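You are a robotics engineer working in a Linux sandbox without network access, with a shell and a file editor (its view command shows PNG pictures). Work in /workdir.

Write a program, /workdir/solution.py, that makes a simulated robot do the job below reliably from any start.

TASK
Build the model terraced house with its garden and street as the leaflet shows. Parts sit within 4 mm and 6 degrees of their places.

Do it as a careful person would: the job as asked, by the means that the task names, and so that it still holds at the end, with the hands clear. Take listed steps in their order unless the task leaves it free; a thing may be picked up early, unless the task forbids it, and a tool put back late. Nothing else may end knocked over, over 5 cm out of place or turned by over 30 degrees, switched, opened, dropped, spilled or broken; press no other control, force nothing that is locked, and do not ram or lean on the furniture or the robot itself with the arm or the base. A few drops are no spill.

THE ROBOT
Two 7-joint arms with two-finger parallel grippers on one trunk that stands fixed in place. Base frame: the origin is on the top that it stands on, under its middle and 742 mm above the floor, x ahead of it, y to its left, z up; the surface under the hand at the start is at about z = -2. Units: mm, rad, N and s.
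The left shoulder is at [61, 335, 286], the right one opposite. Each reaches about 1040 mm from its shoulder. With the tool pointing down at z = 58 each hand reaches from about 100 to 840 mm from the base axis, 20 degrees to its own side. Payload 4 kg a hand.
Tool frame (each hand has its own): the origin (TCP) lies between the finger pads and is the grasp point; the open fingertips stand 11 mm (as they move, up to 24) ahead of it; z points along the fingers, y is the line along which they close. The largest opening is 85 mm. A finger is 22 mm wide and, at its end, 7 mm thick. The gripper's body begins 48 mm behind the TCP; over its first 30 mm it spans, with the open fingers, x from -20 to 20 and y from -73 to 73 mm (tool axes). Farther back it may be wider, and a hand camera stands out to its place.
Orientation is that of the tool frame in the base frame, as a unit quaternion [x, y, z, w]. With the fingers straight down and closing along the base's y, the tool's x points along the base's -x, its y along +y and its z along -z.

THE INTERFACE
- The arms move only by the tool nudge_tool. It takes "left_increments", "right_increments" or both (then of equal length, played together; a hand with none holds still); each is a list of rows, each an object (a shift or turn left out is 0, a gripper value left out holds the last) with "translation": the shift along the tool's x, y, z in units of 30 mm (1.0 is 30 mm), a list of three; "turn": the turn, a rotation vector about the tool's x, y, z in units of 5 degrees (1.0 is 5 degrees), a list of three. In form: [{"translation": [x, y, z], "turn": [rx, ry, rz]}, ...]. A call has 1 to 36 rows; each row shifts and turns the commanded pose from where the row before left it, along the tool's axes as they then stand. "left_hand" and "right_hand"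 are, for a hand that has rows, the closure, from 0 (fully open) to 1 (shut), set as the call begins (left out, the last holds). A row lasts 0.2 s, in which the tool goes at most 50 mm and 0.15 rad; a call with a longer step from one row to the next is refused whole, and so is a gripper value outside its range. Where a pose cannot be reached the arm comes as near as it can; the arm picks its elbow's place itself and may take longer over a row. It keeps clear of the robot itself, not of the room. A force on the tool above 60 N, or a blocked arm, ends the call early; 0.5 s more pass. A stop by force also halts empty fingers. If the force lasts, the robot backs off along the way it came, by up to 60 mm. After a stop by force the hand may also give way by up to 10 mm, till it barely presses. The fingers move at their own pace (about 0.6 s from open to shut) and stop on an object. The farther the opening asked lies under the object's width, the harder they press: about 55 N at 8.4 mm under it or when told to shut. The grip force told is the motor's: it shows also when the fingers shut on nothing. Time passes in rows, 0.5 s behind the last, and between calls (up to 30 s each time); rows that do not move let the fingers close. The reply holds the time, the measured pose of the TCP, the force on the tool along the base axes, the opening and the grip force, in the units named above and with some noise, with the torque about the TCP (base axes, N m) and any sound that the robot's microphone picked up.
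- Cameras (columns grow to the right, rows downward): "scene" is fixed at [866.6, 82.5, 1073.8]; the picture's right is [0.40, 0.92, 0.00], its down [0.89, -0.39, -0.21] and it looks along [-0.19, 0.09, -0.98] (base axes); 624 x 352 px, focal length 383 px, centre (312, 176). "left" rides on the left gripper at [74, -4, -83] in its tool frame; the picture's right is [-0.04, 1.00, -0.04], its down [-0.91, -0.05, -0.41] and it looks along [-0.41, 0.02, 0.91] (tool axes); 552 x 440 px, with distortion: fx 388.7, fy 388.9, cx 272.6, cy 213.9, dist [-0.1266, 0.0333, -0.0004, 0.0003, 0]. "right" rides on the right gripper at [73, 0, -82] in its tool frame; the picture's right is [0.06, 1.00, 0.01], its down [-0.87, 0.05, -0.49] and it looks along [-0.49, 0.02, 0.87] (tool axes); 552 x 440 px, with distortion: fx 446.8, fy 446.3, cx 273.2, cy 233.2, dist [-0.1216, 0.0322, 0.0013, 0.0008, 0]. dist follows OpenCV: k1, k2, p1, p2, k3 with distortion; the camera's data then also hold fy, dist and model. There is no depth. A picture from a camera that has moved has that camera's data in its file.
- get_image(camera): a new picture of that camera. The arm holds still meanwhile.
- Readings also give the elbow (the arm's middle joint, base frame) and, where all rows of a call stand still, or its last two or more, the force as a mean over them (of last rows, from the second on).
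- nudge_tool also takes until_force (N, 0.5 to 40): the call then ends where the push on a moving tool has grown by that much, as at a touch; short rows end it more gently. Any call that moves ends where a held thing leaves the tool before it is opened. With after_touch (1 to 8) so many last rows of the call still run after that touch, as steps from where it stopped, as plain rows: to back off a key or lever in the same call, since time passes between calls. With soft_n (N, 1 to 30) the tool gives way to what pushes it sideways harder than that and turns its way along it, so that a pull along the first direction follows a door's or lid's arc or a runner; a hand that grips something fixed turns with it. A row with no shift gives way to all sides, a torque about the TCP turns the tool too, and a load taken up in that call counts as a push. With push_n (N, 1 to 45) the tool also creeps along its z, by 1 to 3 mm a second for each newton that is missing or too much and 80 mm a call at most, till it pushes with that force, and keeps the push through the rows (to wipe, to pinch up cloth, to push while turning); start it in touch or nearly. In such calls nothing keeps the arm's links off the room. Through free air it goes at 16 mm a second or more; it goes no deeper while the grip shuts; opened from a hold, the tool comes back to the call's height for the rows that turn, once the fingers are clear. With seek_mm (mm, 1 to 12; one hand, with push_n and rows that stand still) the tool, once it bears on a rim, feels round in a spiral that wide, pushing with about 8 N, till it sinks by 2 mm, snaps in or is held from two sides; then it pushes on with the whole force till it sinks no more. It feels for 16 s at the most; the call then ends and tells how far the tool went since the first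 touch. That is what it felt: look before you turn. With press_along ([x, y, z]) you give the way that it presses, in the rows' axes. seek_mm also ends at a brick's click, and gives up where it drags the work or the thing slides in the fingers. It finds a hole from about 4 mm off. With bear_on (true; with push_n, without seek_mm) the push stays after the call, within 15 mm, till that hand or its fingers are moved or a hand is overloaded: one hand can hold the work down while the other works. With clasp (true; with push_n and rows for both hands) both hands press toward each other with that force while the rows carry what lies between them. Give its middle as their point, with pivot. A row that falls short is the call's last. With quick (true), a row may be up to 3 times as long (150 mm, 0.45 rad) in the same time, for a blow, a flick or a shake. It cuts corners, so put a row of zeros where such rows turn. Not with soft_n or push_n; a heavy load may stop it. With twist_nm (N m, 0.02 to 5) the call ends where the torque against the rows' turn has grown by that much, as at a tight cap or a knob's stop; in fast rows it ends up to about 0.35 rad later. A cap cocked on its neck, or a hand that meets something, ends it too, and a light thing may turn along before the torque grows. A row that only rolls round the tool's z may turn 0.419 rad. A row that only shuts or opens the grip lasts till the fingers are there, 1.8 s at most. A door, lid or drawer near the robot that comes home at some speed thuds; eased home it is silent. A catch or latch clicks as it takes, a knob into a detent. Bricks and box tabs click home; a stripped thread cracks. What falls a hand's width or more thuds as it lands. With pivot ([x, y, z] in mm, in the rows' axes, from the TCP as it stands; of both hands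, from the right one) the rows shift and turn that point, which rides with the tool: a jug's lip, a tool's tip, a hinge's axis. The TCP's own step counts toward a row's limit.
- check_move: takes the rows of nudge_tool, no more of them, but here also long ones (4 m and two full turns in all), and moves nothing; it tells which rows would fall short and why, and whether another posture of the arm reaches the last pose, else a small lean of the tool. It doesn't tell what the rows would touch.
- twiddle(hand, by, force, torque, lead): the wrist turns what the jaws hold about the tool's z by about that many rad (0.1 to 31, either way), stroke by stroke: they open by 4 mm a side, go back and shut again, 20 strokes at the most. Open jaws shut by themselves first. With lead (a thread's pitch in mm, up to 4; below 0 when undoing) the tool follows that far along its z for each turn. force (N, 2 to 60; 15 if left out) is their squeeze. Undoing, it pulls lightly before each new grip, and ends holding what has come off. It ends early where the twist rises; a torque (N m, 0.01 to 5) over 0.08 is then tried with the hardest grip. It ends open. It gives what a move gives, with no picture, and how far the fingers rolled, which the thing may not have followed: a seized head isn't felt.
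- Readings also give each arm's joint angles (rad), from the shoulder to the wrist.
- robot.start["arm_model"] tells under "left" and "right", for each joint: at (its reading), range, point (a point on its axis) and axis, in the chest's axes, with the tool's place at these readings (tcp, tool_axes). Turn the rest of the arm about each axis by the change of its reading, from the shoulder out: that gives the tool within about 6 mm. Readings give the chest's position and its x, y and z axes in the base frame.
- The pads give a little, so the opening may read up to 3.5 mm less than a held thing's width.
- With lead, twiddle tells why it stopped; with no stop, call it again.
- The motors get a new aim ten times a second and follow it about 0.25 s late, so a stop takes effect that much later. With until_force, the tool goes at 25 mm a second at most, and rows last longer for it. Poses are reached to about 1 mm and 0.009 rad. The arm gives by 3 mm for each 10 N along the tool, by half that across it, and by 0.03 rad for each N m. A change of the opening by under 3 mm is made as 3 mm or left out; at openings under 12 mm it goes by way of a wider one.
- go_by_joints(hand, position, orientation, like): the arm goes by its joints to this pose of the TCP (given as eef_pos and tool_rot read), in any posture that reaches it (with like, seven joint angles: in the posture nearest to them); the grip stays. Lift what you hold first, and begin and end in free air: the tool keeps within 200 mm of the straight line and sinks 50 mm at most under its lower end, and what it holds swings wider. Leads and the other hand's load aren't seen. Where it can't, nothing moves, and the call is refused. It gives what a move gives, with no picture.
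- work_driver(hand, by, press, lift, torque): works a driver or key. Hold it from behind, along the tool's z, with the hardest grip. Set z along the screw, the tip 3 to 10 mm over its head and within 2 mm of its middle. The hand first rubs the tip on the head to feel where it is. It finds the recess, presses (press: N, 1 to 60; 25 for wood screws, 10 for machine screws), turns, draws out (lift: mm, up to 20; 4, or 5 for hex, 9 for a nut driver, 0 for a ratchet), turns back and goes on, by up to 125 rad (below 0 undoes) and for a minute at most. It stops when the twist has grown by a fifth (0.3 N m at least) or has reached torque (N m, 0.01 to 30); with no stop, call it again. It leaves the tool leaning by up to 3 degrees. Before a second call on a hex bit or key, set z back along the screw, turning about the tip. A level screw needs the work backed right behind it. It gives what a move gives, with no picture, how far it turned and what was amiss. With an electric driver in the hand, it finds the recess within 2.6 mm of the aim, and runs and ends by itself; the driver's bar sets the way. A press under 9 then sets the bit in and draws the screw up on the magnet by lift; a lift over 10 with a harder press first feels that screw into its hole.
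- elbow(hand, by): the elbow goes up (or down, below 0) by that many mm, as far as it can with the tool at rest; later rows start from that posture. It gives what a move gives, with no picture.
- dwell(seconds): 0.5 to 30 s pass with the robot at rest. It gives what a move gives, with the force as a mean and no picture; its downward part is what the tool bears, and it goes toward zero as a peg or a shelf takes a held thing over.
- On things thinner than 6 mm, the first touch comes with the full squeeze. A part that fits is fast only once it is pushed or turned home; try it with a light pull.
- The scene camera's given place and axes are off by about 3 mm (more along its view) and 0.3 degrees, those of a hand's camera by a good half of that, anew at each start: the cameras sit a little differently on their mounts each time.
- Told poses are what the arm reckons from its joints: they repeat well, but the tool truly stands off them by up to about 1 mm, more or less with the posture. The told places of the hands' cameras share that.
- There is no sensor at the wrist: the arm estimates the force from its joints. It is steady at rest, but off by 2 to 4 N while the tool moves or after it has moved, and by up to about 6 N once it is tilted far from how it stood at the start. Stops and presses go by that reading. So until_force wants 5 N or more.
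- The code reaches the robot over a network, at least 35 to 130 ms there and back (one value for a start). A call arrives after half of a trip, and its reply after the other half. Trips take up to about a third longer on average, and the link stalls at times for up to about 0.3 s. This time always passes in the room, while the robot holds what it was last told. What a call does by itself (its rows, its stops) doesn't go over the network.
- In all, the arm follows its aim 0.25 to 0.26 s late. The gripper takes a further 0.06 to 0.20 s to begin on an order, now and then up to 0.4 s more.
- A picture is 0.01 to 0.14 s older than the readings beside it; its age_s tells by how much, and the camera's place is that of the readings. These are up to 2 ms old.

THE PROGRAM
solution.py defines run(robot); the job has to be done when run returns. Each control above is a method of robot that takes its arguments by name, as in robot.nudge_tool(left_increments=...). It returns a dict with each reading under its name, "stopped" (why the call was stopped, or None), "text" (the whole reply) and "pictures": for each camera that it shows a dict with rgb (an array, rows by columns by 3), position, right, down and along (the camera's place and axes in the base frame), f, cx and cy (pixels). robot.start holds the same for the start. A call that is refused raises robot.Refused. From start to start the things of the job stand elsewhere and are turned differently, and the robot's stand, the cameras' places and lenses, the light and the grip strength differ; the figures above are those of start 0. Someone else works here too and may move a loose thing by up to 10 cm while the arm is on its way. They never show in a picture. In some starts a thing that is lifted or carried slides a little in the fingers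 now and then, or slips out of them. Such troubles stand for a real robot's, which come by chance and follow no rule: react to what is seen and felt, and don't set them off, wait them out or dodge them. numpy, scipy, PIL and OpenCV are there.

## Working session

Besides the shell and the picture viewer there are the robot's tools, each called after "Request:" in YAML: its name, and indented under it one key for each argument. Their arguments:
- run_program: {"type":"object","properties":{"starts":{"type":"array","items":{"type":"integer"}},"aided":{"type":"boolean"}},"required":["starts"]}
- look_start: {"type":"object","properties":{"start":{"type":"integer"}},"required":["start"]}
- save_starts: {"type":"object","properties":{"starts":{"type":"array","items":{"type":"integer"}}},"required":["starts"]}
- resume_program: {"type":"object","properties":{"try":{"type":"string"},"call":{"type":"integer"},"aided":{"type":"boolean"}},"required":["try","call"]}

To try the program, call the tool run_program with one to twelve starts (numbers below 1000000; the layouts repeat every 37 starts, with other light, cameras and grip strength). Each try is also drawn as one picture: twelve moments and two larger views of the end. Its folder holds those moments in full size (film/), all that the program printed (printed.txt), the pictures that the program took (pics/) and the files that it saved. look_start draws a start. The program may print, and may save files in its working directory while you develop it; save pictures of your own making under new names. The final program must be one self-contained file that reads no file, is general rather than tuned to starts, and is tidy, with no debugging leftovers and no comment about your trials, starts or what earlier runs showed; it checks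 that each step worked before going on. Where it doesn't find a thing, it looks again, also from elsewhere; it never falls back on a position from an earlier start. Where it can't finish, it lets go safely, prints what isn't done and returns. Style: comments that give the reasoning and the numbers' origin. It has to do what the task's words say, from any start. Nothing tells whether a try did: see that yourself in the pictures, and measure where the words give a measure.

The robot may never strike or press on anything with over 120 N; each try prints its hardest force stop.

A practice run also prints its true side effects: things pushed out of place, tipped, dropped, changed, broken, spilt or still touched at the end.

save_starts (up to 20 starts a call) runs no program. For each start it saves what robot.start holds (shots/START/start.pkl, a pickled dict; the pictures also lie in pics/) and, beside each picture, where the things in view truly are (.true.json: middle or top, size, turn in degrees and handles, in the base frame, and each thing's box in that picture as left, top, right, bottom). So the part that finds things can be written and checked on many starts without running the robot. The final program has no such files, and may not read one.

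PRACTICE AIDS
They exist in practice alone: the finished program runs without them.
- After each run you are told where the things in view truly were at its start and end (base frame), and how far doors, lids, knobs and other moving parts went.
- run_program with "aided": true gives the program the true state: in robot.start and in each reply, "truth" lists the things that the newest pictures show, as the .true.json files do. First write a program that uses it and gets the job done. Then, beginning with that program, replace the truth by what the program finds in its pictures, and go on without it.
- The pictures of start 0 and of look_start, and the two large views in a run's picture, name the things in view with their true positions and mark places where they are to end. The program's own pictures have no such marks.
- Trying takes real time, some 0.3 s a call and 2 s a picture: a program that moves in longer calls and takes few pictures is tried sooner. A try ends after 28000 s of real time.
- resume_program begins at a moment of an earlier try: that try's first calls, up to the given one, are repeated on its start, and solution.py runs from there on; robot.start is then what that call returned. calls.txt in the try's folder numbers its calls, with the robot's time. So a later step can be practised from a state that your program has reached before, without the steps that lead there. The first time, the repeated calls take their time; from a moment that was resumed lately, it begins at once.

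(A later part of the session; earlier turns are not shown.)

```bash
cd /workdir && cut -c1-220 runs/009_start38/log.txt | head -120; grep -v -E "find|measure" runs/009_start40/log.txt | cut -c1-200 | head -60; grep -v find runs/009_start37/log.txt | head | cut -c1-200
```

```text
[67 84s]   find roof (array([390.98, 323.55,  41.09]), array([-0.1 ,  0.04,  0.99]), 1.01)
[67 84s]   find long wall (array([ 384.19, -143.7 ,   29.67]), array([0., 0., 1.]), 1.09)
[67 84s]   find long wall (array([ 591.59, -130.23,   29.15]), array([0., 0., 1.]), 1.08)
[67 84s]   find long wall (array([ 520.5 , -132.81,   29.24]), array([0., 0., 1.]), 1.08)
[67 84s]   find long wall (array([ 470.17, -132.03,   29.58]), array([0., 0., 1.]), 1.05)
[67 84s]   find plain wall (array([ 577.79, -284.67,   28.92]), array([0., 0., 1.]), 1.21)
[67 84s]   find plain wall (array([ 403.21, -274.11,   29.7 ]), array([0., 0., 1.]), 1.16)
[67 84s]   find plain wall (array([ 506.47, -277.79,   29.01]), array([0., 0., 1.]), 1.15)
[67 84s]   find plain wall (array([ 483.81, -256.56,   29.04]), array([0., 0., 1.]), 1.09)
[67 84s]   find bay window (array([631.48, 256.29,  20.73]), array([0., 0., 1.]), 1.02)
[67 84s]   find bay roof (array([580.92, 315.95,   4.87]), array([0., 0., 1.]), 1.08)
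[67 84s]   find railing (array([678.4 , 241.22,  15.51]), array([0., 0., 1.]), 1.02)
[67 84s]   find railing (array([637.91, 339.06,  15.01]), array([0., 0., 1.]), 0.95)
[67 84s]   find pillar box (array([619.99, 452.99,  17.34]), array([0., 0., 1.]), 1.17)
[67 84s]   find stack (array([515.77, 360.84,  10.84]), array([0., 0., 1.]), 1.1)
[67 84s]   find path (array([648.24, 524.02,  -3.15]), array([0., 0., 1.]), 0.99)
[67 84s]   find tree (array([438.84, 445.65,  31.41]), array([0., 0., 1.]), 1.14)
[67 84s]   find lamp (array([506.11, 463.61,  37.93]), array([0., 0., 1.]), 1.21)
[67 84s]   find pot (array([661.04,  33.26,   8.33]), array([0., 0., 1.]), 1.19)
[67 84s]   find pot (array([506.47, -53.91,   7.67]), array([0., 0., 1.]), 1.06)
[67 84s] survey 0.9371 [] [('plot', array([506.04,  91.56,   9.36]), 0.69), ('mat', array([538.46,  72.4 ,  -0.01]), 0.45), ('leaflet', array([271.93, -52.05,  -7.04]), 0.59)]
[67 84s] walls [array([  6.5 , -11.04,  16.21]), array([ 4.24, -8.5 , 13.68]), array([-0.24,  4.97, -6.98]), array([ 5.92, -8.11,  1.71])]
[67 84s] == plain wall 0
[70 114s]   review plain wall 1.0 1.1 [0. 0. 0.] 21
[70 114s]  plan right [ 577.79 -284.67   30.45] w 4 tip [ 0.    0.   40.91] cost 0.0 0.0 z [ 0.  0. -1.]
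[74 120s]   hover 22 1.17 [1.01 0.48 0.  ] [0.   0.   0.04]
[77 125s]   shut 3.5 3.7 [ 0.31  0.19 -0.58]
[80 136s]   watch 1.98 [-148.35  256.95  119.87]
[83 137s]   measure 23 part [-0.56 -0.13 -1.16] [-0.13 -0.76 -0.  ] host [ 0.23  0.26 -0.4 ] 0.02 side [1.26 1.84 1.33] m [0.46 0.52 0.58 0.47]
[88 142s]   measure 25 part [ 0.16  0.02 -0.43] [-0.12  0.36 -0.06] host [ 0.02  0.11 -0.43] 0.03 side [1.26 1.96 0.99] m [0.51 0.57 0.57 0.45]
[88 142s]   off [-1.2   0.65 -0.17] 1.37
[93 147s]   measure 27 part [ 0.07 -0.06  0.33] [-0.01  0.41 -0.  ] host [-0.1   0.    0.67] -0.05 side [1.19 2.   1.66] m [0.51 0.57 0.59 0.46]
[93 147s]   off [-1.14 -0.35  0.22] 1.2
[98 151s]   measure 29 part [-0.05  0.01 -0.11] [-0.   -0.14 -0.01] host [ 0.14  0.   -0.03] 0.02 side [1.32 2.02 1.62] m [0.5  0.57 0.57 0.45]
[98 151s]   off [-0.92  0.11  0.67] 0.93
[99 154s]   lower 128.4 left 120.1 [2.5 0.5 1.3] [0.34 0.15]
[101 154s]   measure 31 part [ 0.15 -0.   -0.49] [ 0.05 -0.4   0.04] host [-0.51  0.35  0.45] 0.08 side [2.21 1.66 0.87] m [0.64 0.48 0.58 0.46]
[101 154s]   short 119.84
[105 157s]   measure 33 part [-0.31 -0.    0.83] [-0.01  0.25 -0.02] host [ 0.14 -0.16 -0.16] 0.03 side [1.36 1.87 1.82] m [0.48 0.54 0.58 0.45]
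[105 157s]   off [-0.49  0.39  1.63] 0.69
[110 162s]   measure 35 part [ 0.18  0.05 -0.27] [-0.08  0.05  0.01] host [-0.26  0.2   0.04] -0.01 side [1.14 1.98 1.86] m [0.52 0.54 0.57 0.46]
[110 162s]   off [-1.13 -0.27  1.13] 1.18
[115 167s]   measure 37 part [-0.08 -0.04  0.3 ] [0.06 0.06 0.  ] host [ 0.24 -0.18 -0.  ] -0.01 side [1.35 1.91 1.92] m [0.47 0.55 0.59 0.47]
[115 167s]   off [-0.82  0.84  1.23] 1.22
[117 178s]   lower 128.9 left 0.7 [-1.4 -2.2  1.8] [1.82 0.83]
[119 178s]   measure 39 part [ 0.36  2.36 -1.99] [-0.21 -0.08 -0.03] host [-1.11  0.94 -0.31] -0.33 side [0.65 0.96 1.04] m [0.   0.57 0.23 0.48]
[119 178s]   short -0.37
[121 181s] == plain wall 0
[124 187s]   review plain wall 1.0 1.12 [ 0.24 -0.11  0.1 ] 41
[124 187s]  plan right [ 403.21 -274.11   30.45] w 4 tip [ 0.    0.   40.91] cost 0.01 0.0 z [ 0.  0. -1.]
[128 192s]   hover 42 1.24 [1.14 0.67 0.  ] [0.   0.   0.18]
[131 197s]   shut 3.5 3.7 [ 0.35  0.34 -0.38]
[134 207s]   watch 2.0 [-76.79 286.59 119.87]
[137 208s]   measure 43 part [-0.61 -0.14 -2.2 ] [-0.25  0.03  0.01] host [ 1.35  0.37 -0.34] -0.0 side [1.68 0.98 1.25] m [0.5  0.61 0.54 0.49]
[142 213s]   measure 45 part [-0.15  0.02  0.28] [ 0.01 -0.28 -0.02] host [ 0.12 -0.03  0.06] 0.0 side [1.81 1.11 1.29] m [0.51 0.52 0.53 0.48]
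[142 213s]   off [-0.93  0.43  0.91] 1.19
[147 218s]   measure 47 part [ 0.04 -0.01  0.08] [0.03 0.02 0.04] host [-0.17  0.05  0.02] 0.01 side [1.65 1.05 1.3 ] m [0.56 0.57 0.52 0.49]
[147 218s]   off [-1.64 -0.12  1.15] 1.67
[152 223s]   measure 49 part [-0.02 -0.01 -0.02] [-0.   -0.04 -0.02] host [ 0.15 -0.05 -0.05] 0.01 side [1.83 1.01 1.24] m [0.55 0.54 0.52 0.48]
[152 223s]   off [-0.99  0.13  0.81] 1.11
[153 228s]   lower 128.5 left 77.5 [-0.6  2.9  2.4] [ 0.89 -0.01]
[155 228s]   measure 51 part [-0.04  0.02 -0.57] [-0.57  3.64  0.12] host [-0.51 -0.28  0.88] -0.16 side [1.92 0.97 1.74] m [0.61 0.12 0.52 0.46]
[155 228s]   short 76.85
[161 236s]   measure 53 part [-0.23  0.01  1.19] [ 0.7  -3.99 -0.04] host [-0.11 -0.26 -0.42] -0.2 side [2.01 1.13 1.76] m [0.49 0.51 0.54 0.48]
[161 236s]   off [-0.6  -0.07  1.8 ] 0.7
[166 240s]   measure 55 part [ 0.13 -0.02 -0.24] [-0.02 -0.   -0.06] host [-0.12 -0.08 -0.26] -0.01 side [1.87 1.01 1.48] m [0.53 0.55 0.52 0.48]
[166 240s]   off [-1.05  0.26  0.96] 1.09
[171 245s]   measure 57 part [ 0.22 -0.02 -0.1 ] [-0.04  0.18  0.01] host [-0.01  0.   -0.06] -0.01 side [1.87 0.93 1.37] m [0.53 0.57 0.53 0.48]
[171 245s]   off [-1.52  0.03  0.72] 1.53
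[173 256s]   lower 128.4 left 1.0 [-1.7 -0.5  2.1] [2.32 0.09]
[175 256s]   measure 59 part [ 2.58  0.57 -0.83] [-0.25  0.44  0.06] host [-0.97 -0.27 -0.57] 0.11 side [0.77 0.33 0.33] m [0.   0.53 0.26 0.43]
[175 256s]   short 1.44
[177 259s] == door wall 0
[180 267s]   review door wall 0.89 1.04 [-2.09  0.01  0.25] 61
[180 267s]  plan left [ 470.17 -132.03   30.45] w 4 tip [-1.78  0.   50.85] cost 0.01 0.34 z [-0.01  0.09 -1.  ]
[185 276s]   hover 62 0.92 [-2.4   0.06  0.  ] [-0.   -0.   -0.17]
[188 282s]   shut 3.5 3.7 [0.06 0.06 0.08]
[191 296s]   watch 2.56 [-256.95 -148.35  119.87]
[194 296s]   measure 63 part [ 0.65  0.09 -3.16] [-0.32 -0.4   0.08] host [-0.35 -0.01 -0.59] 0.07 side [-2.35 -1.62 -0.62] m [0.61 0.8  0.51 0.52]
[199 301s]   measure 65 part [ 0.01  0.06 -0.14] [ 0.    0.02 -0.  ] host [-0.19  0.05 -0.21] 0.02 side [-2.52 -1.54 -0.79] m [0.64 0.81 0.51 0.52]
[199 301s]   off [-0.85  1.44  0.37] 1.82
[204 307s]   measure 67 part [ 0.    0.   -0.02] [-0.01 -0.    0.01] host [0.17 0.1  0.04] 0.03 side [-2.33 -1.44 -0.81] m [0.61 0.8  0.51 0.51]
[204 307s]   off [-0.55  1.14  0.81] 1.35
[209 312s]   measure 69 part [-0.01  0.06 -0.02] [-0.02  0.05 -0.  ] host [-0.05 -0.09  0.09] -0.01 side [-2.38 -1.54 -0.74] m [0.62 0.8  0.51 0.51]
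[209 312s]   off [-0.61  0.91  0.41] 1.27
[211 322s]   lower 128.1 left 0.6 [-0.3  0.3 -0.2] [ 0.51 -1.41]
[213 322s]   measure 71 part [-7.32  0.03 -0.19] [-0.27 -0.02 -0.09] host [-0.67  0.29  0.28] -0.07 side [-2.18 -1.32 -0.89] m [0.   0.59 0.47 0.49]
[213 322s]   short 0.77
[215 326s] == yard wall 0
[218 331s]   review yard wall 1.0 0.93 [-1.44  0.37  0.09] 73
[218 331s]  plan left [ 520.5  -132.81   30.45] w 4 tip [ 0.    0.   40.91] cost 0.0 0.0 z [ 0.  0. -1.]
[224 349s]   hover 74 1.03 [-0.25  1.96  0.  ] [0.   0.   0.09]
[227 354s]   shut 3.5 3.7 [-0.45  0.05 -0.38]
[230 367s]   watch 2.39 [-235.02 -135.69  169.57]
[233 367s]   measure 75 part [-0.17  0.47  0.02] [-0.28  0.    0.09] host [0.92 0.07 0.57] -0.09 side [-2.26 -1.68 -0.31] m [0.58 0.46 0.56 0.49]
[238 373s]   measure 77 part [ 0.16 -0.08 -2.98] [-0.02  0.09 -0.02] host [-0.02  0.05  0.25] 0.0 side [-2.17 -1.6  -0.12] m [0.58 0.57 0.55 0.5 ]
[238 373s]   off [-0.74  0.62 -2.78] 1.11
[243 378s]   measure 79 part [ 0.09 -0.01 -0.62] [ 0.14  0.06 -0.02] host [-0.2   0.07  0.06] -0.01 side [-2.34 -1.5  -0.07] m [0.58 0.5  0.55 0.48]
[243 378s]   off [-1.14  1.46 -0.21] 2.03
[248 382s]   measure 81 part [-0.05  0.01  0.84] [-0.26 -0.09 -0.01] host [ 0.14 -0.03  0.1 ] 0.01 side [-2.28 -1.57  0.08] m [0.6  0.47 0.55 0.48]
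[248 382s]   off [-1.47  1.42  1.5 ] 2.09
[249 386s]   lower 129.2 left 119.0 [-1.2  0.4 -0.9] [ 1.03 -0.99]
[251 386s]   measure 83 part [-0.06  0.02  1.39] [ 0.16 -0.04  0.07] host [-0.23  0.14 -0.05] -0.12 side [-1.84 -1.84 -0.36] m [0.67 0.5  0.56 0.48]
[251 386s]   short 121.05
[257 391s]   measure 85 part [ 0.3  -0.04 -2.5 ] [ 0.65  0.21 -0.04] host [-0.09 -0.05  0.1 ] 0.06 side [-2.26 -1.57  0.05] m [0.53 0.51 0.55 0.49]
[257 391s]   off [-1.12  1.12 -2.09] 1.63
[262 396s]   measure 87 part [-0.4  -0.01 -1.22] [-0.56 -0.02  0.03] host [ 0.3  -0.02 -0.14] -0.01 side [-1.86 -1.55 -0.13] m [0.5  0.44 0.57 0.46]
[262 396s]   off [-0.46  0.37 -0.83] 0.66
[267 401s]   measure 89 part [-0.   -0.03 -1.36] [-0.01 -0.02 -0.01] host [-0.22  0.17 -0.02] 0.01 side [-2.17 -1.45 -0.05] m [0.5  0.45 0.58 0.49]
[267 401s]   off [-0.39  0.88 -1.12] 0.99
[269 412s]   lower 126.6 left -4.3 [0.9 0.  1.3] [ 0.51 -0.75]
[271 412s]   measure 91 part [ 1.04 -1.12  4.45] [ 0.12 -0.21 -0.05] host [-0.4   0.17  0.39] -0.15 side [-1.73 -2.14  0.2 ] m [0.   0.58 0.39 0.41]
[271 412s]   short 0.13
[273 416s] == path 0
[276 422s]   review path 1.0 1.25 [ 0.29 -0.97  0.32] 93
[276 422s]  plan left [648.24 524.02  -2.35] w 24 tip [ 0.   -3.91  3.01] cost 0.09 0.27 z [-0.17 -0.03 -0.98]
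[280 427s]   hover 94 1.19 [-1.11 -1.21  0.  ] [-0.   -0.   -0.27]
[287 438s]   shut 24.3 24.4 [ 0.22  0.09 -0.44]
[290 453s] MISHAP there is no clear way for the left arm
[290 453s] Traceback (most recent call last):
[67 81s] survey 0.9627 [] [('plot', array([566.02,  84.41,  12.67]), 0.58), ('mat', array([583.71,  82.76,   3.05]), 0.51), ('leaflet', array([370.91,  49.1 ,  -4.17]), 0.73)]
[67 81s] walls [array([  8.52, -13.72,  20.22]), array([ 12.87, -21.72,  40.98]), array([ 4.73, -6.81,  0.8 ]), array([ -1.61,   9.5 , -10.77])]
[67 81s] == plain wall 0
[70 115s]   review plain wall 1.0 0.99 [ 0.57 -0.22 -0.07] 21
[70 115s]  plan left [ 438.29 -268.18   34.33] w 4 tip [ 1.08  0.   43.58] cost 0.01 0.01 z [ 0.09 -0.   -1.  ]
[72 121s] MISHAP there is no clear way for the left arm
[72 121s] == plain wall 1
[75 128s]   review plain wall 1.0 0.99 [ 0.26 -0.04  0.1 ] 22
[75 128s]  plan left [ 438.29 -268.18   34.33] w 4 tip [ 1.08  0.   43.58] cost 0.01 0.01 z [ 0.09 -0.   -1.  ]
[77 133s] MISHAP there is no clear way for the left arm
[77 133s] == plain wall 2
[81 140s]   review plain wall 1.0 1.1 [ 0.09 -0.53  0.01] 23
[81 140s]  plan left [ 438.29 -268.18   34.33] w 4 tip [ 1.08  0.   43.58] cost 0.01 0.01 z [ 0.09 -0.   -1.  ]
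[83 146s] MISHAP there is no clear way for the left arm
[83 146s] == plain wall 3
[86 152s]   review plain wall 1.0 0.96 [ 0.41 -0.2   0.02] 24
[86 152s]  plan left [ 438.29 -268.18   34.33] w 4 tip [ 1.08  0.   43.58] cost 0.01 0.01 z [ 0.09 -0.   -1.  ]
[88 158s] MISHAP there is no clear way for the left arm
[88 158s] == plain wall 0
[91 161s]   review plain wall 1.0 1.1 [0. 0. 0.] 25
[91 161s]  plan right [ 520.33 -286.93   34.33] w 4 tip [ 0.    0.   42.58] cost 0.0 0.0 z [ 0.  0. -1.]
[95 165s]   hover 26 1.08 [ 0.26 -1.16  0.  ] [ 0.    0.   -0.02]
[98 170s]   shut 3.6 3.9 [-0.19  0.1  -0.5 ]
[101 182s]   watch 2.0 [-148.35  256.95  119.87]
[109 187s]   off [-0.17 -0.2   0.45] 0.32
[111 198s]   lower 131.5 left 1.0 [-0.3  0.  -0.6] [ 0.07 -0.5 ]
[113 198s]   short -0.71
[115 201s] == door wall 0
[118 204s]   review door wall 1.0 1.04 [ 0.21  0.09 -0.13] 33
[118 204s]  plan right [ 589.74 -126.73   34.33] w 4 tip [-3.24 -0.   49.69] cost 0.04 0.21 z [ 0.    0.17 -0.98]
[122 209s]   hover 34 1.1 [-1.13 -0.19  0.  ] [ 0.   -0.    0.02]
[125 214s]   shut 3.6 3.9 [ 0.47  0.79 -0.94]
[128 222s]   watch 2.18 [-209.8   209.8   119.87]
[136 227s]   off [ 0.12 -0.03 -0.82] 0.22
[138 239s]   lower 130.3 left 0.9 [ 1.1 -1.   0.6] [-0.31  0.39]
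[140 239s]   short 0.98
[142 242s] == yard wall 0
[145 247s]   review yard wall 0.98 1.0 [ 0.31  0.22 -0.24] 41
[145 247s]  plan right [ 451.52 -131.49   34.33] w 4 tip [ 0.    0.   42.58] cost 0.0 0.0 z [ 0.  0. -1.]
[149 252s]   hover 42 1.01 [-0.95  0.12  0.  ] [0.   0.   0.06]
[152 257s]   shut 3.6 3.9 [ 0.52 -0.23 -0.1 ]
[155 267s]   watch 1.89 [-148.35  256.95  119.87]
[163 273s]   off [0.01 1.13 0.04] 1.17
[168 278s]   off [ 0.13 -0.07  0.15] 0.43
[169 281s]   lower 131.2 left 123.3 [-0.7  0.3 -1.1] [ 0.5  -0.07]
[171 281s]   short 123.21
[177 287s]   off [ 0.58 -0.14  0.37] 0.92
[182 292s]   off [ 0.51 -0.19  0.3 ] 0.76
[187 297s]   off [-0.39 -0.12 -0.51] 0.64
[189 308s]   lower 130.6 left 1.0 [-0.8 -0.2 -0.2] [0.05 1.09]
[191 308s]   short 0.56
[193 311s] == path 0
[196 318s]   review path 1.0 1.12 [-0.44 -0.32  0.11] 59
[196 318s]  plan left [610.01 480.29   7.86] w 25 tip [0.   3.97 3.01] cost 0.08 0.54 z [-0.17  0.   -0.98]
[200 323s]   hover 60 1.15 [-2.14 -1.18  0.  ] [ 0.    0.   -0.01]
[207 334s]   shut 24.8 25.0 [ 0.1  -0.02  0.02]
[211 346s] MISHAP there is no clear way for the left arm
[211 346s] Traceback (most recent call last):
  File "solution.py", line 1829, in run
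    try: _run(_Spy(robot))
[67 92s] survey 0.9927 [] [('plot', array([550.58, 170.4 ,  16.8 ]), 0.7), ('mat', array([575.73, 172.46,   6.87]), 0.5), ('leaflet', array([327.28,  -5.78,  -0.57]), 0.66)]
[67 92s] walls [array([  8.74, -12.83,  20.48]), array([ 7.01, -8.15, -2.74]), array([-3.13,  6.97, -9.59]), array([  4.63, -10.11,  13.82])]
[67 92s] == plain wall 0
[70 127s]   review plain wall 0.84 1.13 [-0.22 -0.46 -0.3 ] 21
[70 127s]  plan left [ 460.55 -208.35   39.13] w 4 tip [ 0.    0.   44.53] cost 0.0 0.0 z [ 0.  0. -1.]
[75 139s]   hover 22 1.12 [-0.79 -1.36  0.  ] [ 0.   0.  -0.1]
[78 145s]   shut 3.8 4.0 [-0.46 -0.29  0.22]
[79 147s] MISHAP there is no clear way for the left arm
[79 147s] Traceback (most recent call last):
  File "solution.py", line 1829, in run
```

```bash
cd /workdir && awk '$1>=79 && $1<=153' runs/009_start38/moves.txt | cut -c1-150; sed -n 84,88p runs/009_start38/calls.txt | cut -c1-900; cat dev/e1.py dev/e2.py; tail -70 runs/004_start0/printed.txt | cut -c1-200
```

```text
79 131.7 nudge r 20 {} [461.0, 151.5, 215.3] F [-1.5, 0.1, -1.8] w 3.5 74.0 q [ 0.85  0.85 -0.05  0.85  0.03  1.44 -0.74]  
80 136.0 nudge l 16 {} [368.5, 304.5, 264.8] F [-3.2, -0.1, -1.6] w 85.1 0.0 q [-0.49  0.15  0.32  2.31 -0.95  1.25 -0.75]  
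81 136.7 nudge l 1 {} [368.7, 304.5, 264.8] F [-3.1, -0.2, -1.6] w 85.1 0.0 q [-0.49  0.15  0.32  2.3  -0.95  1.25 -0.75]  
84 139.0 nudge r 5 {} [459.9, 150.4, 203.1] F [-1.5, 0.8, 1.8] w 3.5 74.4 q [ 0.85  0.85 -0.05  0.89  0.04  1.4  -0.73]  
85 140.4 nudge r 4 {} [459.4, 150.0, 202.9] F [-1.0, 1.7, 0.2] w 3.5 74.1 q [ 0.85  0.86 -0.05  0.87  0.03  1.43 -0.73]  
86 141.7 nudge r 4 {} [459.3, 151.0, 202.0] F [0.0, 1.7, 0.3] w 3.5 74.3 q [ 0.85  0.86 -0.05  0.87  0.03  1.43 -0.73]  
89 143.9 nudge r 4 {} [459.1, 149.7, 203.5] F [0.4, 1.4, 0.6] w 3.5 74.2 q [ 0.85  0.84 -0.05  0.91  0.04  1.39 -0.73]  
90 145.2 nudge r 4 {} [458.8, 150.0, 203.0] F [1.1, 0.3, 0.5] w 3.5 74.1 q [ 0.85  0.84 -0.05  0.9   0.03  1.4  -0.73]  
91 146.6 nudge r 4 {} [458.8, 150.1, 203.2] F [0.8, 0.9, -0.2] w 3.5 74.4 q [ 0.85  0.85 -0.05  0.89  0.04  1.41 -0.73]  
94 148.7 nudge r 4 {} [459.4, 150.5, 202.2] F [1.7, 0.3, -1.9] w 3.5 73.5 q [ 0.85  0.84 -0.05  0.91  0.04  1.38 -0.73]  
95 150.1 nudge r 4 {} [458.5, 150.1, 203.8] F [-1.2, -0.7, -1.8] w 3.5 73.8 q [ 0.86  0.84 -0.05  0.9   0.04  1.4  -0.73]  
96 151.4 nudge r 4 {} [458.5, 150.2, 203.5] F [-1.8, -0.2, -1.2] w 3.5 74.0 q [ 0.86  0.84 -0.05  0.9   0.04  1.4  -0.73]  
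99 154.3 nudge r 36 {'until_force': 6} [458.3, 150.5, 195.9] F [0.7, 0.3, 0.1] w 3.5 73.3 q [ 0.86  0.85 -0.05  0.92  0.04  1.38 -0.73] stopped in row
102 156.0 nudge r 2 {} [458.3, 150.2, 205.4] F [1.0, 0.2, -1.8] w 3.5 73.8 q [ 0.86  0.84 -0.05  0.9   0.04  1.4  -0.73]  
103 157.4 nudge r 4 {} [458.9, 150.7, 204.4] F [0.9, 0.7, 0.4] w 3.5 74.4 q [ 0.85  0.85 -0.05  0.88  0.03  1.41 -0.73]  
106 159.5 nudge r 4 {} [458.4, 150.5, 203.0] F [0.4, -0.1, -0.6] w 3.5 74.3 q [ 0.85  0.85 -0.05  0.89  0.03  1.41 -0.73]  
107 161.0 nudge r 4 {} [458.2, 150.3, 203.0] F [-1.2, 0.4, -1.3] w 3.5 74.1 q [ 0.85  0.84 -0.05  0.9   0.04  1.4  -0.73]  
108 162.4 nudge r 4 {} [458.3, 150.1, 203.9] F [-1.4, -0.7, -1.6] w 3.5 74.1 q [ 0.85  0.85 -0.05  0.89  0.03  1.41 -0.73]  
111 164.5 nudge r 4 {} [459.2, 150.0, 203.1] F [-0.2, -0.3, -1.1] w 3.5 74.5 q [ 0.85  0.84 -0.05  0.9   0.04  1.4  -0.73]  
112 165.8 nudge r 4 {} [457.8, 150.6, 203.3] F [0.9, 0.0, -2.3] w 3.5 74.4 q [ 0.86  0.84 -0.05  0.9   0.04  1.4  -0.74]  
113 167.2 nudge r 4 {} [458.6, 151.1, 204.1] F [-0.1, 0.8, 0.4] w 3.5 74.6 q [ 0.85  0.85 -0.05  0.88  0.03  1.41 -0.73]  
116 175.7 nudge r 36 {'until_force': 6} [460.3, 151.9, 82.5] F [-0.9, -1.0, 1.2] w 3.5 74.0 q [ 0.85  0.96 -0.05  1.07  0.03  1.12 -0.73]  
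117 178.1 nudge r 10 {'until_force': 6} [459.9, 152.1, 76.5] F [-1.5, -1.4, 2.2] w 3.5 74.0 q [ 0.85  0.96 -0.05  1.07  0.03  1.11 -0.73] stopped in r
120 179.7 nudge r 1 {'right_hand': 0.7682112676056339} [459.9, 152.0, 76.4] F [-0.9, -0.7, 1.0] w 20.0 0.0 q [ 0.85  0.96 -0.05  1.07  0.03  1.11 -0.7
121 181.2 nudge r 5 {} [460.0, 151.7, 121.3] F [1.7, -0.3, -1.5] w 20.0 0.0 q [ 0.85  0.91 -0.05  1.02  0.03  1.2  -0.73]  
122 185.8 nudge r 17 {} [358.6, -277.2, 190.1] F [1.0, 0.9, -2.1] w 20.0 0.0 q [ 0.42 -0.03  0.16  2.38  0.18  0.5  -0.28]  
123 186.6 nudge r 1 {} [358.7, -277.0, 190.1] F [1.0, 1.0, -2.1] w 20.0 0.0 q [ 0.42 -0.03  0.16  2.38  0.18  0.5  -0.28]  
125 187.7 nudge r 1 {'right_hand': 0.47478403755868537} [358.7, -277.0, 190.1] F [1.0, 0.9, -2.1] w 44.8 0.0 q [ 0.42 -0.03  0.16  2.38  0.18  0.5  -0
126 191.1 nudge r 14 {} [403.1, -274.3, 105.5] F [-0.4, -1.5, -0.6] w 44.8 0.1 q [ 0.48  0.42  0.42  2.13 -0.28  0.64 -1.56]  
127 191.8 nudge r 1 {} [403.1, -274.4, 105.3] F [-0.3, -1.6, -1.1] w 44.8 0.1 q [ 0.47  0.42  0.42  2.13 -0.28  0.64 -1.56]  
129 193.1 nudge r 1 {'right_hand': 0.7682112676056339} [403.1, -274.4, 105.4] F [-0.2, -1.6, -1.0] w 20.0 0.1 q [ 0.47  0.42  0.42  2.13 -0.28  0.64 -
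130 196.1 nudge r 12 {'until_force': 8} [404.6, -273.1, 64.8] F [0.5, 1.9, 1.3] w 20.0 0.1 q [ 0.42  0.52  0.35  2.16 -0.35  0.51 -1.49]  
131 197.2 nudge r 1 {'right_hand': 1.0} [404.7, -273.1, 64.9] F [0.7, 1.9, 1.4] w 3.5 73.9 q [ 0.42  0.52  0.35  2.16 -0.35  0.51 -1.49]  
132 199.4 nudge r 8 {} [403.5, -273.8, 95.4] F [-0.7, -1.7, -2.9] w 3.5 73.8 q [ 0.47  0.45  0.41  2.14 -0.3   0.61 -1.54]  
133 204.3 nudge r 21 {} [478.5, 22.4, 217.0] F [-0.6, -1.6, 1.3] w 3.5 74.3 q [ 0.69  0.63 -0.01  1.26  0.01  1.25 -0.55]  
134 206.9 nudge l 4 {} [429.9, 195.2, 264.3] F [-2.4, 0.0, -2.2] w 85.1 0.0 q [-0.21  0.27  0.12  2.12 -1.04  1.15 -0.91]  
135 208.4 nudge l 1 {} [429.9, 195.1, 264.3] F [-2.4, 0.0, -2.2] w 85.1 0.1 q [-0.21  0.27  0.12  2.12 -1.04  1.15 -0.91]  
138 210.7 nudge r 5 {} [479.6, 21.8, 203.8] F [0.4, -0.1, 2.6] w 3.5 74.1 q [ 0.69  0.64 -0.01  1.28  0.01  1.21 -0.54]  
139 212.1 nudge r 4 {} [478.9, 22.8, 203.6] F [0.3, -0.8, 1.7] w 3.5 74.3 q [ 0.69  0.64 -0.01  1.29  0.01  1.21 -0.55]  
140 213.4 nudge r 4 {} [478.8, 22.4, 204.1] F [0.1, 0.6, 0.4] w 3.5 74.3 q [ 0.68  0.64 -0.01  1.29  0.    1.2  -0.55]  
143 215.5 nudge r 4 {} [479.7, 22.6, 203.4] F [-0.3, 1.1, 1.0] w 3.5 74.1 q [ 0.69  0.64 -0.01  1.28  0.01  1.21 -0.55]  
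144 216.8 nudge r 4 {} [478.7, 22.4, 203.2] F [-0.6, 0.1, 0.1] w 3.5 74.3 q [ 0.69  0.65 -0.01  1.28  0.01  1.22 -0.54]  
145 218.2 nudge r 4 {} [478.5, 22.4, 204.2] F [-0.2, -0.1, 0.4] w 3.5 74.1 q [ 0.69  0.65 -0.02  1.28  0.01  1.22 -0.54]  
148 220.3 nudge r 4 {} [479.7, 22.1, 203.3] F [-0.4, -0.9, -0.6] w 3.5 74.3 q [ 0.69  0.64 -0.01  1.28  0.01  1.21 -0.55]  
149 221.6 nudge r 4 {} [478.8, 22.4, 203.4] F [-0.1, -0.9, -0.8] w 3.5 74.2 q [ 0.68  0.64 -0.02  1.28 -0.    1.22 -0.54]  
150 223.0 nudge r 4 {} [479.1, 22.5, 203.9] F [0.1, -1.6, -3.2] w 3.5 73.7 q [ 0.69  0.65 -0.01  1.27  0.    1.22 -0.55]  
153 228.0 nudge r 36 {'until_force': 6} [479.4, 22.5, 153.5] F [-0.5, 1.3, -0.8] w 3.5 74.5 q [ 0.7   0.7   0.02  1.35 -0.02  1.09 -0.53] stopped in r
84 139.0 s nudge_tool
85 140.4 s nudge_tool
86 141.7 s nudge_tool
87 141.8 s get_image
88 141.8 s get_image
def run(robot):
    b=Bot(robot)
    b.move('right',[400,-30,330],down(-90))
    b.move('right',[400,-30,330],down(-187))
    o=np.array([301,-214,0.]); u=np.array([50,411,0.]); v=np.array([-155,18,255.])
    look(b,'right',o+u*.5+v*.5,down(-187,-15),380)
    for fv in (0.72,0.45,0.17):
        for fu in (0.25,0.75):
            look(b,'right',o+u*fu+v*fv,down(-187,-25),190)
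    b.move('right',[400,-30,330],down(-187))
def run(robot):
    b=Bot(robot)
    h='right'
    b.move('left',[450,560,330])
    for yaw in (0,-90,-180,-270):
        look(b,h,[560,170,40],down(yaw,8),330)
    # posts
    look(b,h,[503,98,148],down(-270,10),125)
    look(b,h,[603,101,148],down(-180,10),125)
    look(b,h,[640,110,20],down(-180,10),240)
    look(b,h,[640,230,20],down(-180,10),240)
    look(b,h,[620,170,50],down(-180,-22),240)
    b.move(h,[560,100,220],down(-90))
    look(b,h,[603,101,140],down(-45,-15),150)
    look(b,h,[598,241,140],down(20,-15),150)
    b.move(h,[500,-100,260],down(0))
    look(b,h,[560,-120,40],down(0,15),330)
    look(b,h,[455,-53,70],down(-88,0),150)
    look(b,h,[635,-127,20],down(-88,10),175)
    look(b,h,[542,-31,50],down(-180,-10),200)
    b.move(h,[500,-150,300],down(-180))
    h='left'
    look(b,h,[443,411,60],down(0,15),260)
    look(b,h,[443,411,50],down(-100,-25),230)
    look(b,h,[465,600,40],down(-100,-25),170)
    look(b,h,[465,600,40],down(-170,-25),170)
    look(b,h,[443,411,50],down(-190,-25),230)
    b.move(h,[650,420,200],down(-180))
    for yaw,t in ((-180,-15),(-90,-25),(-90,15),(0,0)):
        look(b,h,[640,350,20],down(yaw,t),185)
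        look(b,h,[675,495,15],down(yaw,t),175)
    b.move(h,[500,420,300],down(-90))
right to [400 -30 330] err [-0.4  0.3 -0.6] [-0.    0.16 -0.  ] t 3.0 q [0.857, 0.346, 0.202, 1.367, -0.072, 1.44, 0.915] F [-3.3, 1.5, -1.8] []
right to [400 -30 330] err [ 0.3 -0.3 -0.4] [-0.01 -0.23 -0.22] t 6.3 q [1.072, 0.36, 0.522, 1.379, -0.175, 1.447, -0.681] F [-1.6, -0.3, -1.4] []
right to [423.6 -10.9 339. ] err [-0.2 -0.5  0.7] [-0.06 -0.03  0.42] t 7.3 q [0.838, 0.585, 0.471, 1.023, -0.393, 1.808, -0.572] F [-2.7, 1.5, -3.2] []
right to [256.8 -99.5 251.1] err [-1.   0.9 -0.4] [ 0.17 -0.25 -0.09] t 9.3 q [0.937, 0.293, 0.461, 1.829, -0.374, 1.431, -0.469] F [-1.4, 2.2, -1.2] []
right to [281.8 106.  251.1] err [ 0.3  0.9 -0.6] [-0.1   0.35  0.1 ] t 11.5 q [1.07, 0.648, 0.37, 1.248, -0.546, 1.597, -0.785] F [-1.8, 2.6, -1.6] []
right to [ 298.7 -104.4  182.3] err [-0.4 -1.1  0. ] [ 0.05  0.   -0.18] t 13.6 q [0.822, 0.466, 0.436, 1.834, -0.417, 1.306, -0.316] F [-1.6, 2.4, -2.6] []
right to [323.7 101.1 182.3] err [-0.2  1.4 -0.5] [-0.26 -0.11  0.01] t 15.7 q [1.009, 0.768, 0.377, 1.257, -0.567, 1.506, -0.674] F [-2.4, -0.9, -2.7] []
right to [ 342.1 -109.4  110.9] err [ 0.4 -0.8 -0.7] [ 0.2   0.11 -0.09] t 17.7 q [0.731, 0.658, 0.417, 1.785, -0.48, 1.201, -0.185] F [-2.2, 1.3, -1.5] []
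right to [367.1  96.1 110.9] err [-0.3  0.2  1. ] [ 0.12 -0.14  0.16] t 20.5 q [0.923, 0.904, 0.351, 1.218, -0.579, 1.426, -0.581] F [-2.4, 2.0, -4.5] []
right to [400 -30 330] err [ 0.  -0.7  0.2] [ 0.01  0.23 -0.34] t 22.8 q [1.087, 0.367, 0.555, 1.375, -0.194, 1.457, -0.667] F [-2.2, 0.7, -1.5] []
```

```bash
cd /workdir && ls src dev runs && wc -l src/*.py && cat mk.sh
```

```text
dev:
base.py
c1.py
c2.py
cam.py
e1.py
e2.py
e3.py
e4.py
e5.py
f1.py
f2.py
k1.py
k2.py
k3.py
k4.py
k5.py
k6.py
lib.py
m1.py
m2.py
mont.py
p1.py
p2.py
portrait.py
t_ik.py
trace.py

runs:
002_start3
003_start0
004_start0
005_start0
006_start0
007_start0
007_start1
007_start10
007_start11
007_start2
007_start3
007_start4
007_start5
007_start6
007_start7
007_start8
007_start9
008_start37
008_start38
008_start39
008_start40
008_start41
008_start42
008_start43
008_start44
008_start45
008_start46
008_start47
008_start48
009_start37
009_start38
009_start40

src:
01_geom.py
02_shapes.py
03_vision.py
04_search.py
05_arms.py
06_finder.py
07_grips.py
08_build.py
   78 src/01_geom.py
  357 src/02_shapes.py
  209 src/03_vision.py
  174 src/04_search.py
  271 src/05_arms.py
  281 src/06_finder.py
  144 src/07_grips.py
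  270 src/08_build.py
 1784 total
#!/bin/bash
# dev build: ./mk.sh [extra dev files]; final build: ./mk.sh final
cd /workdir
if [ "$1" = final ]; then cat src/*.py | grep -v -E '^\s*log\(|# DEV$' > solution.py; else cat src/*.py "$@" dev/trace.py > solution.py; fi
python3 -m py_compile solution.py && wc -l solution.py
```

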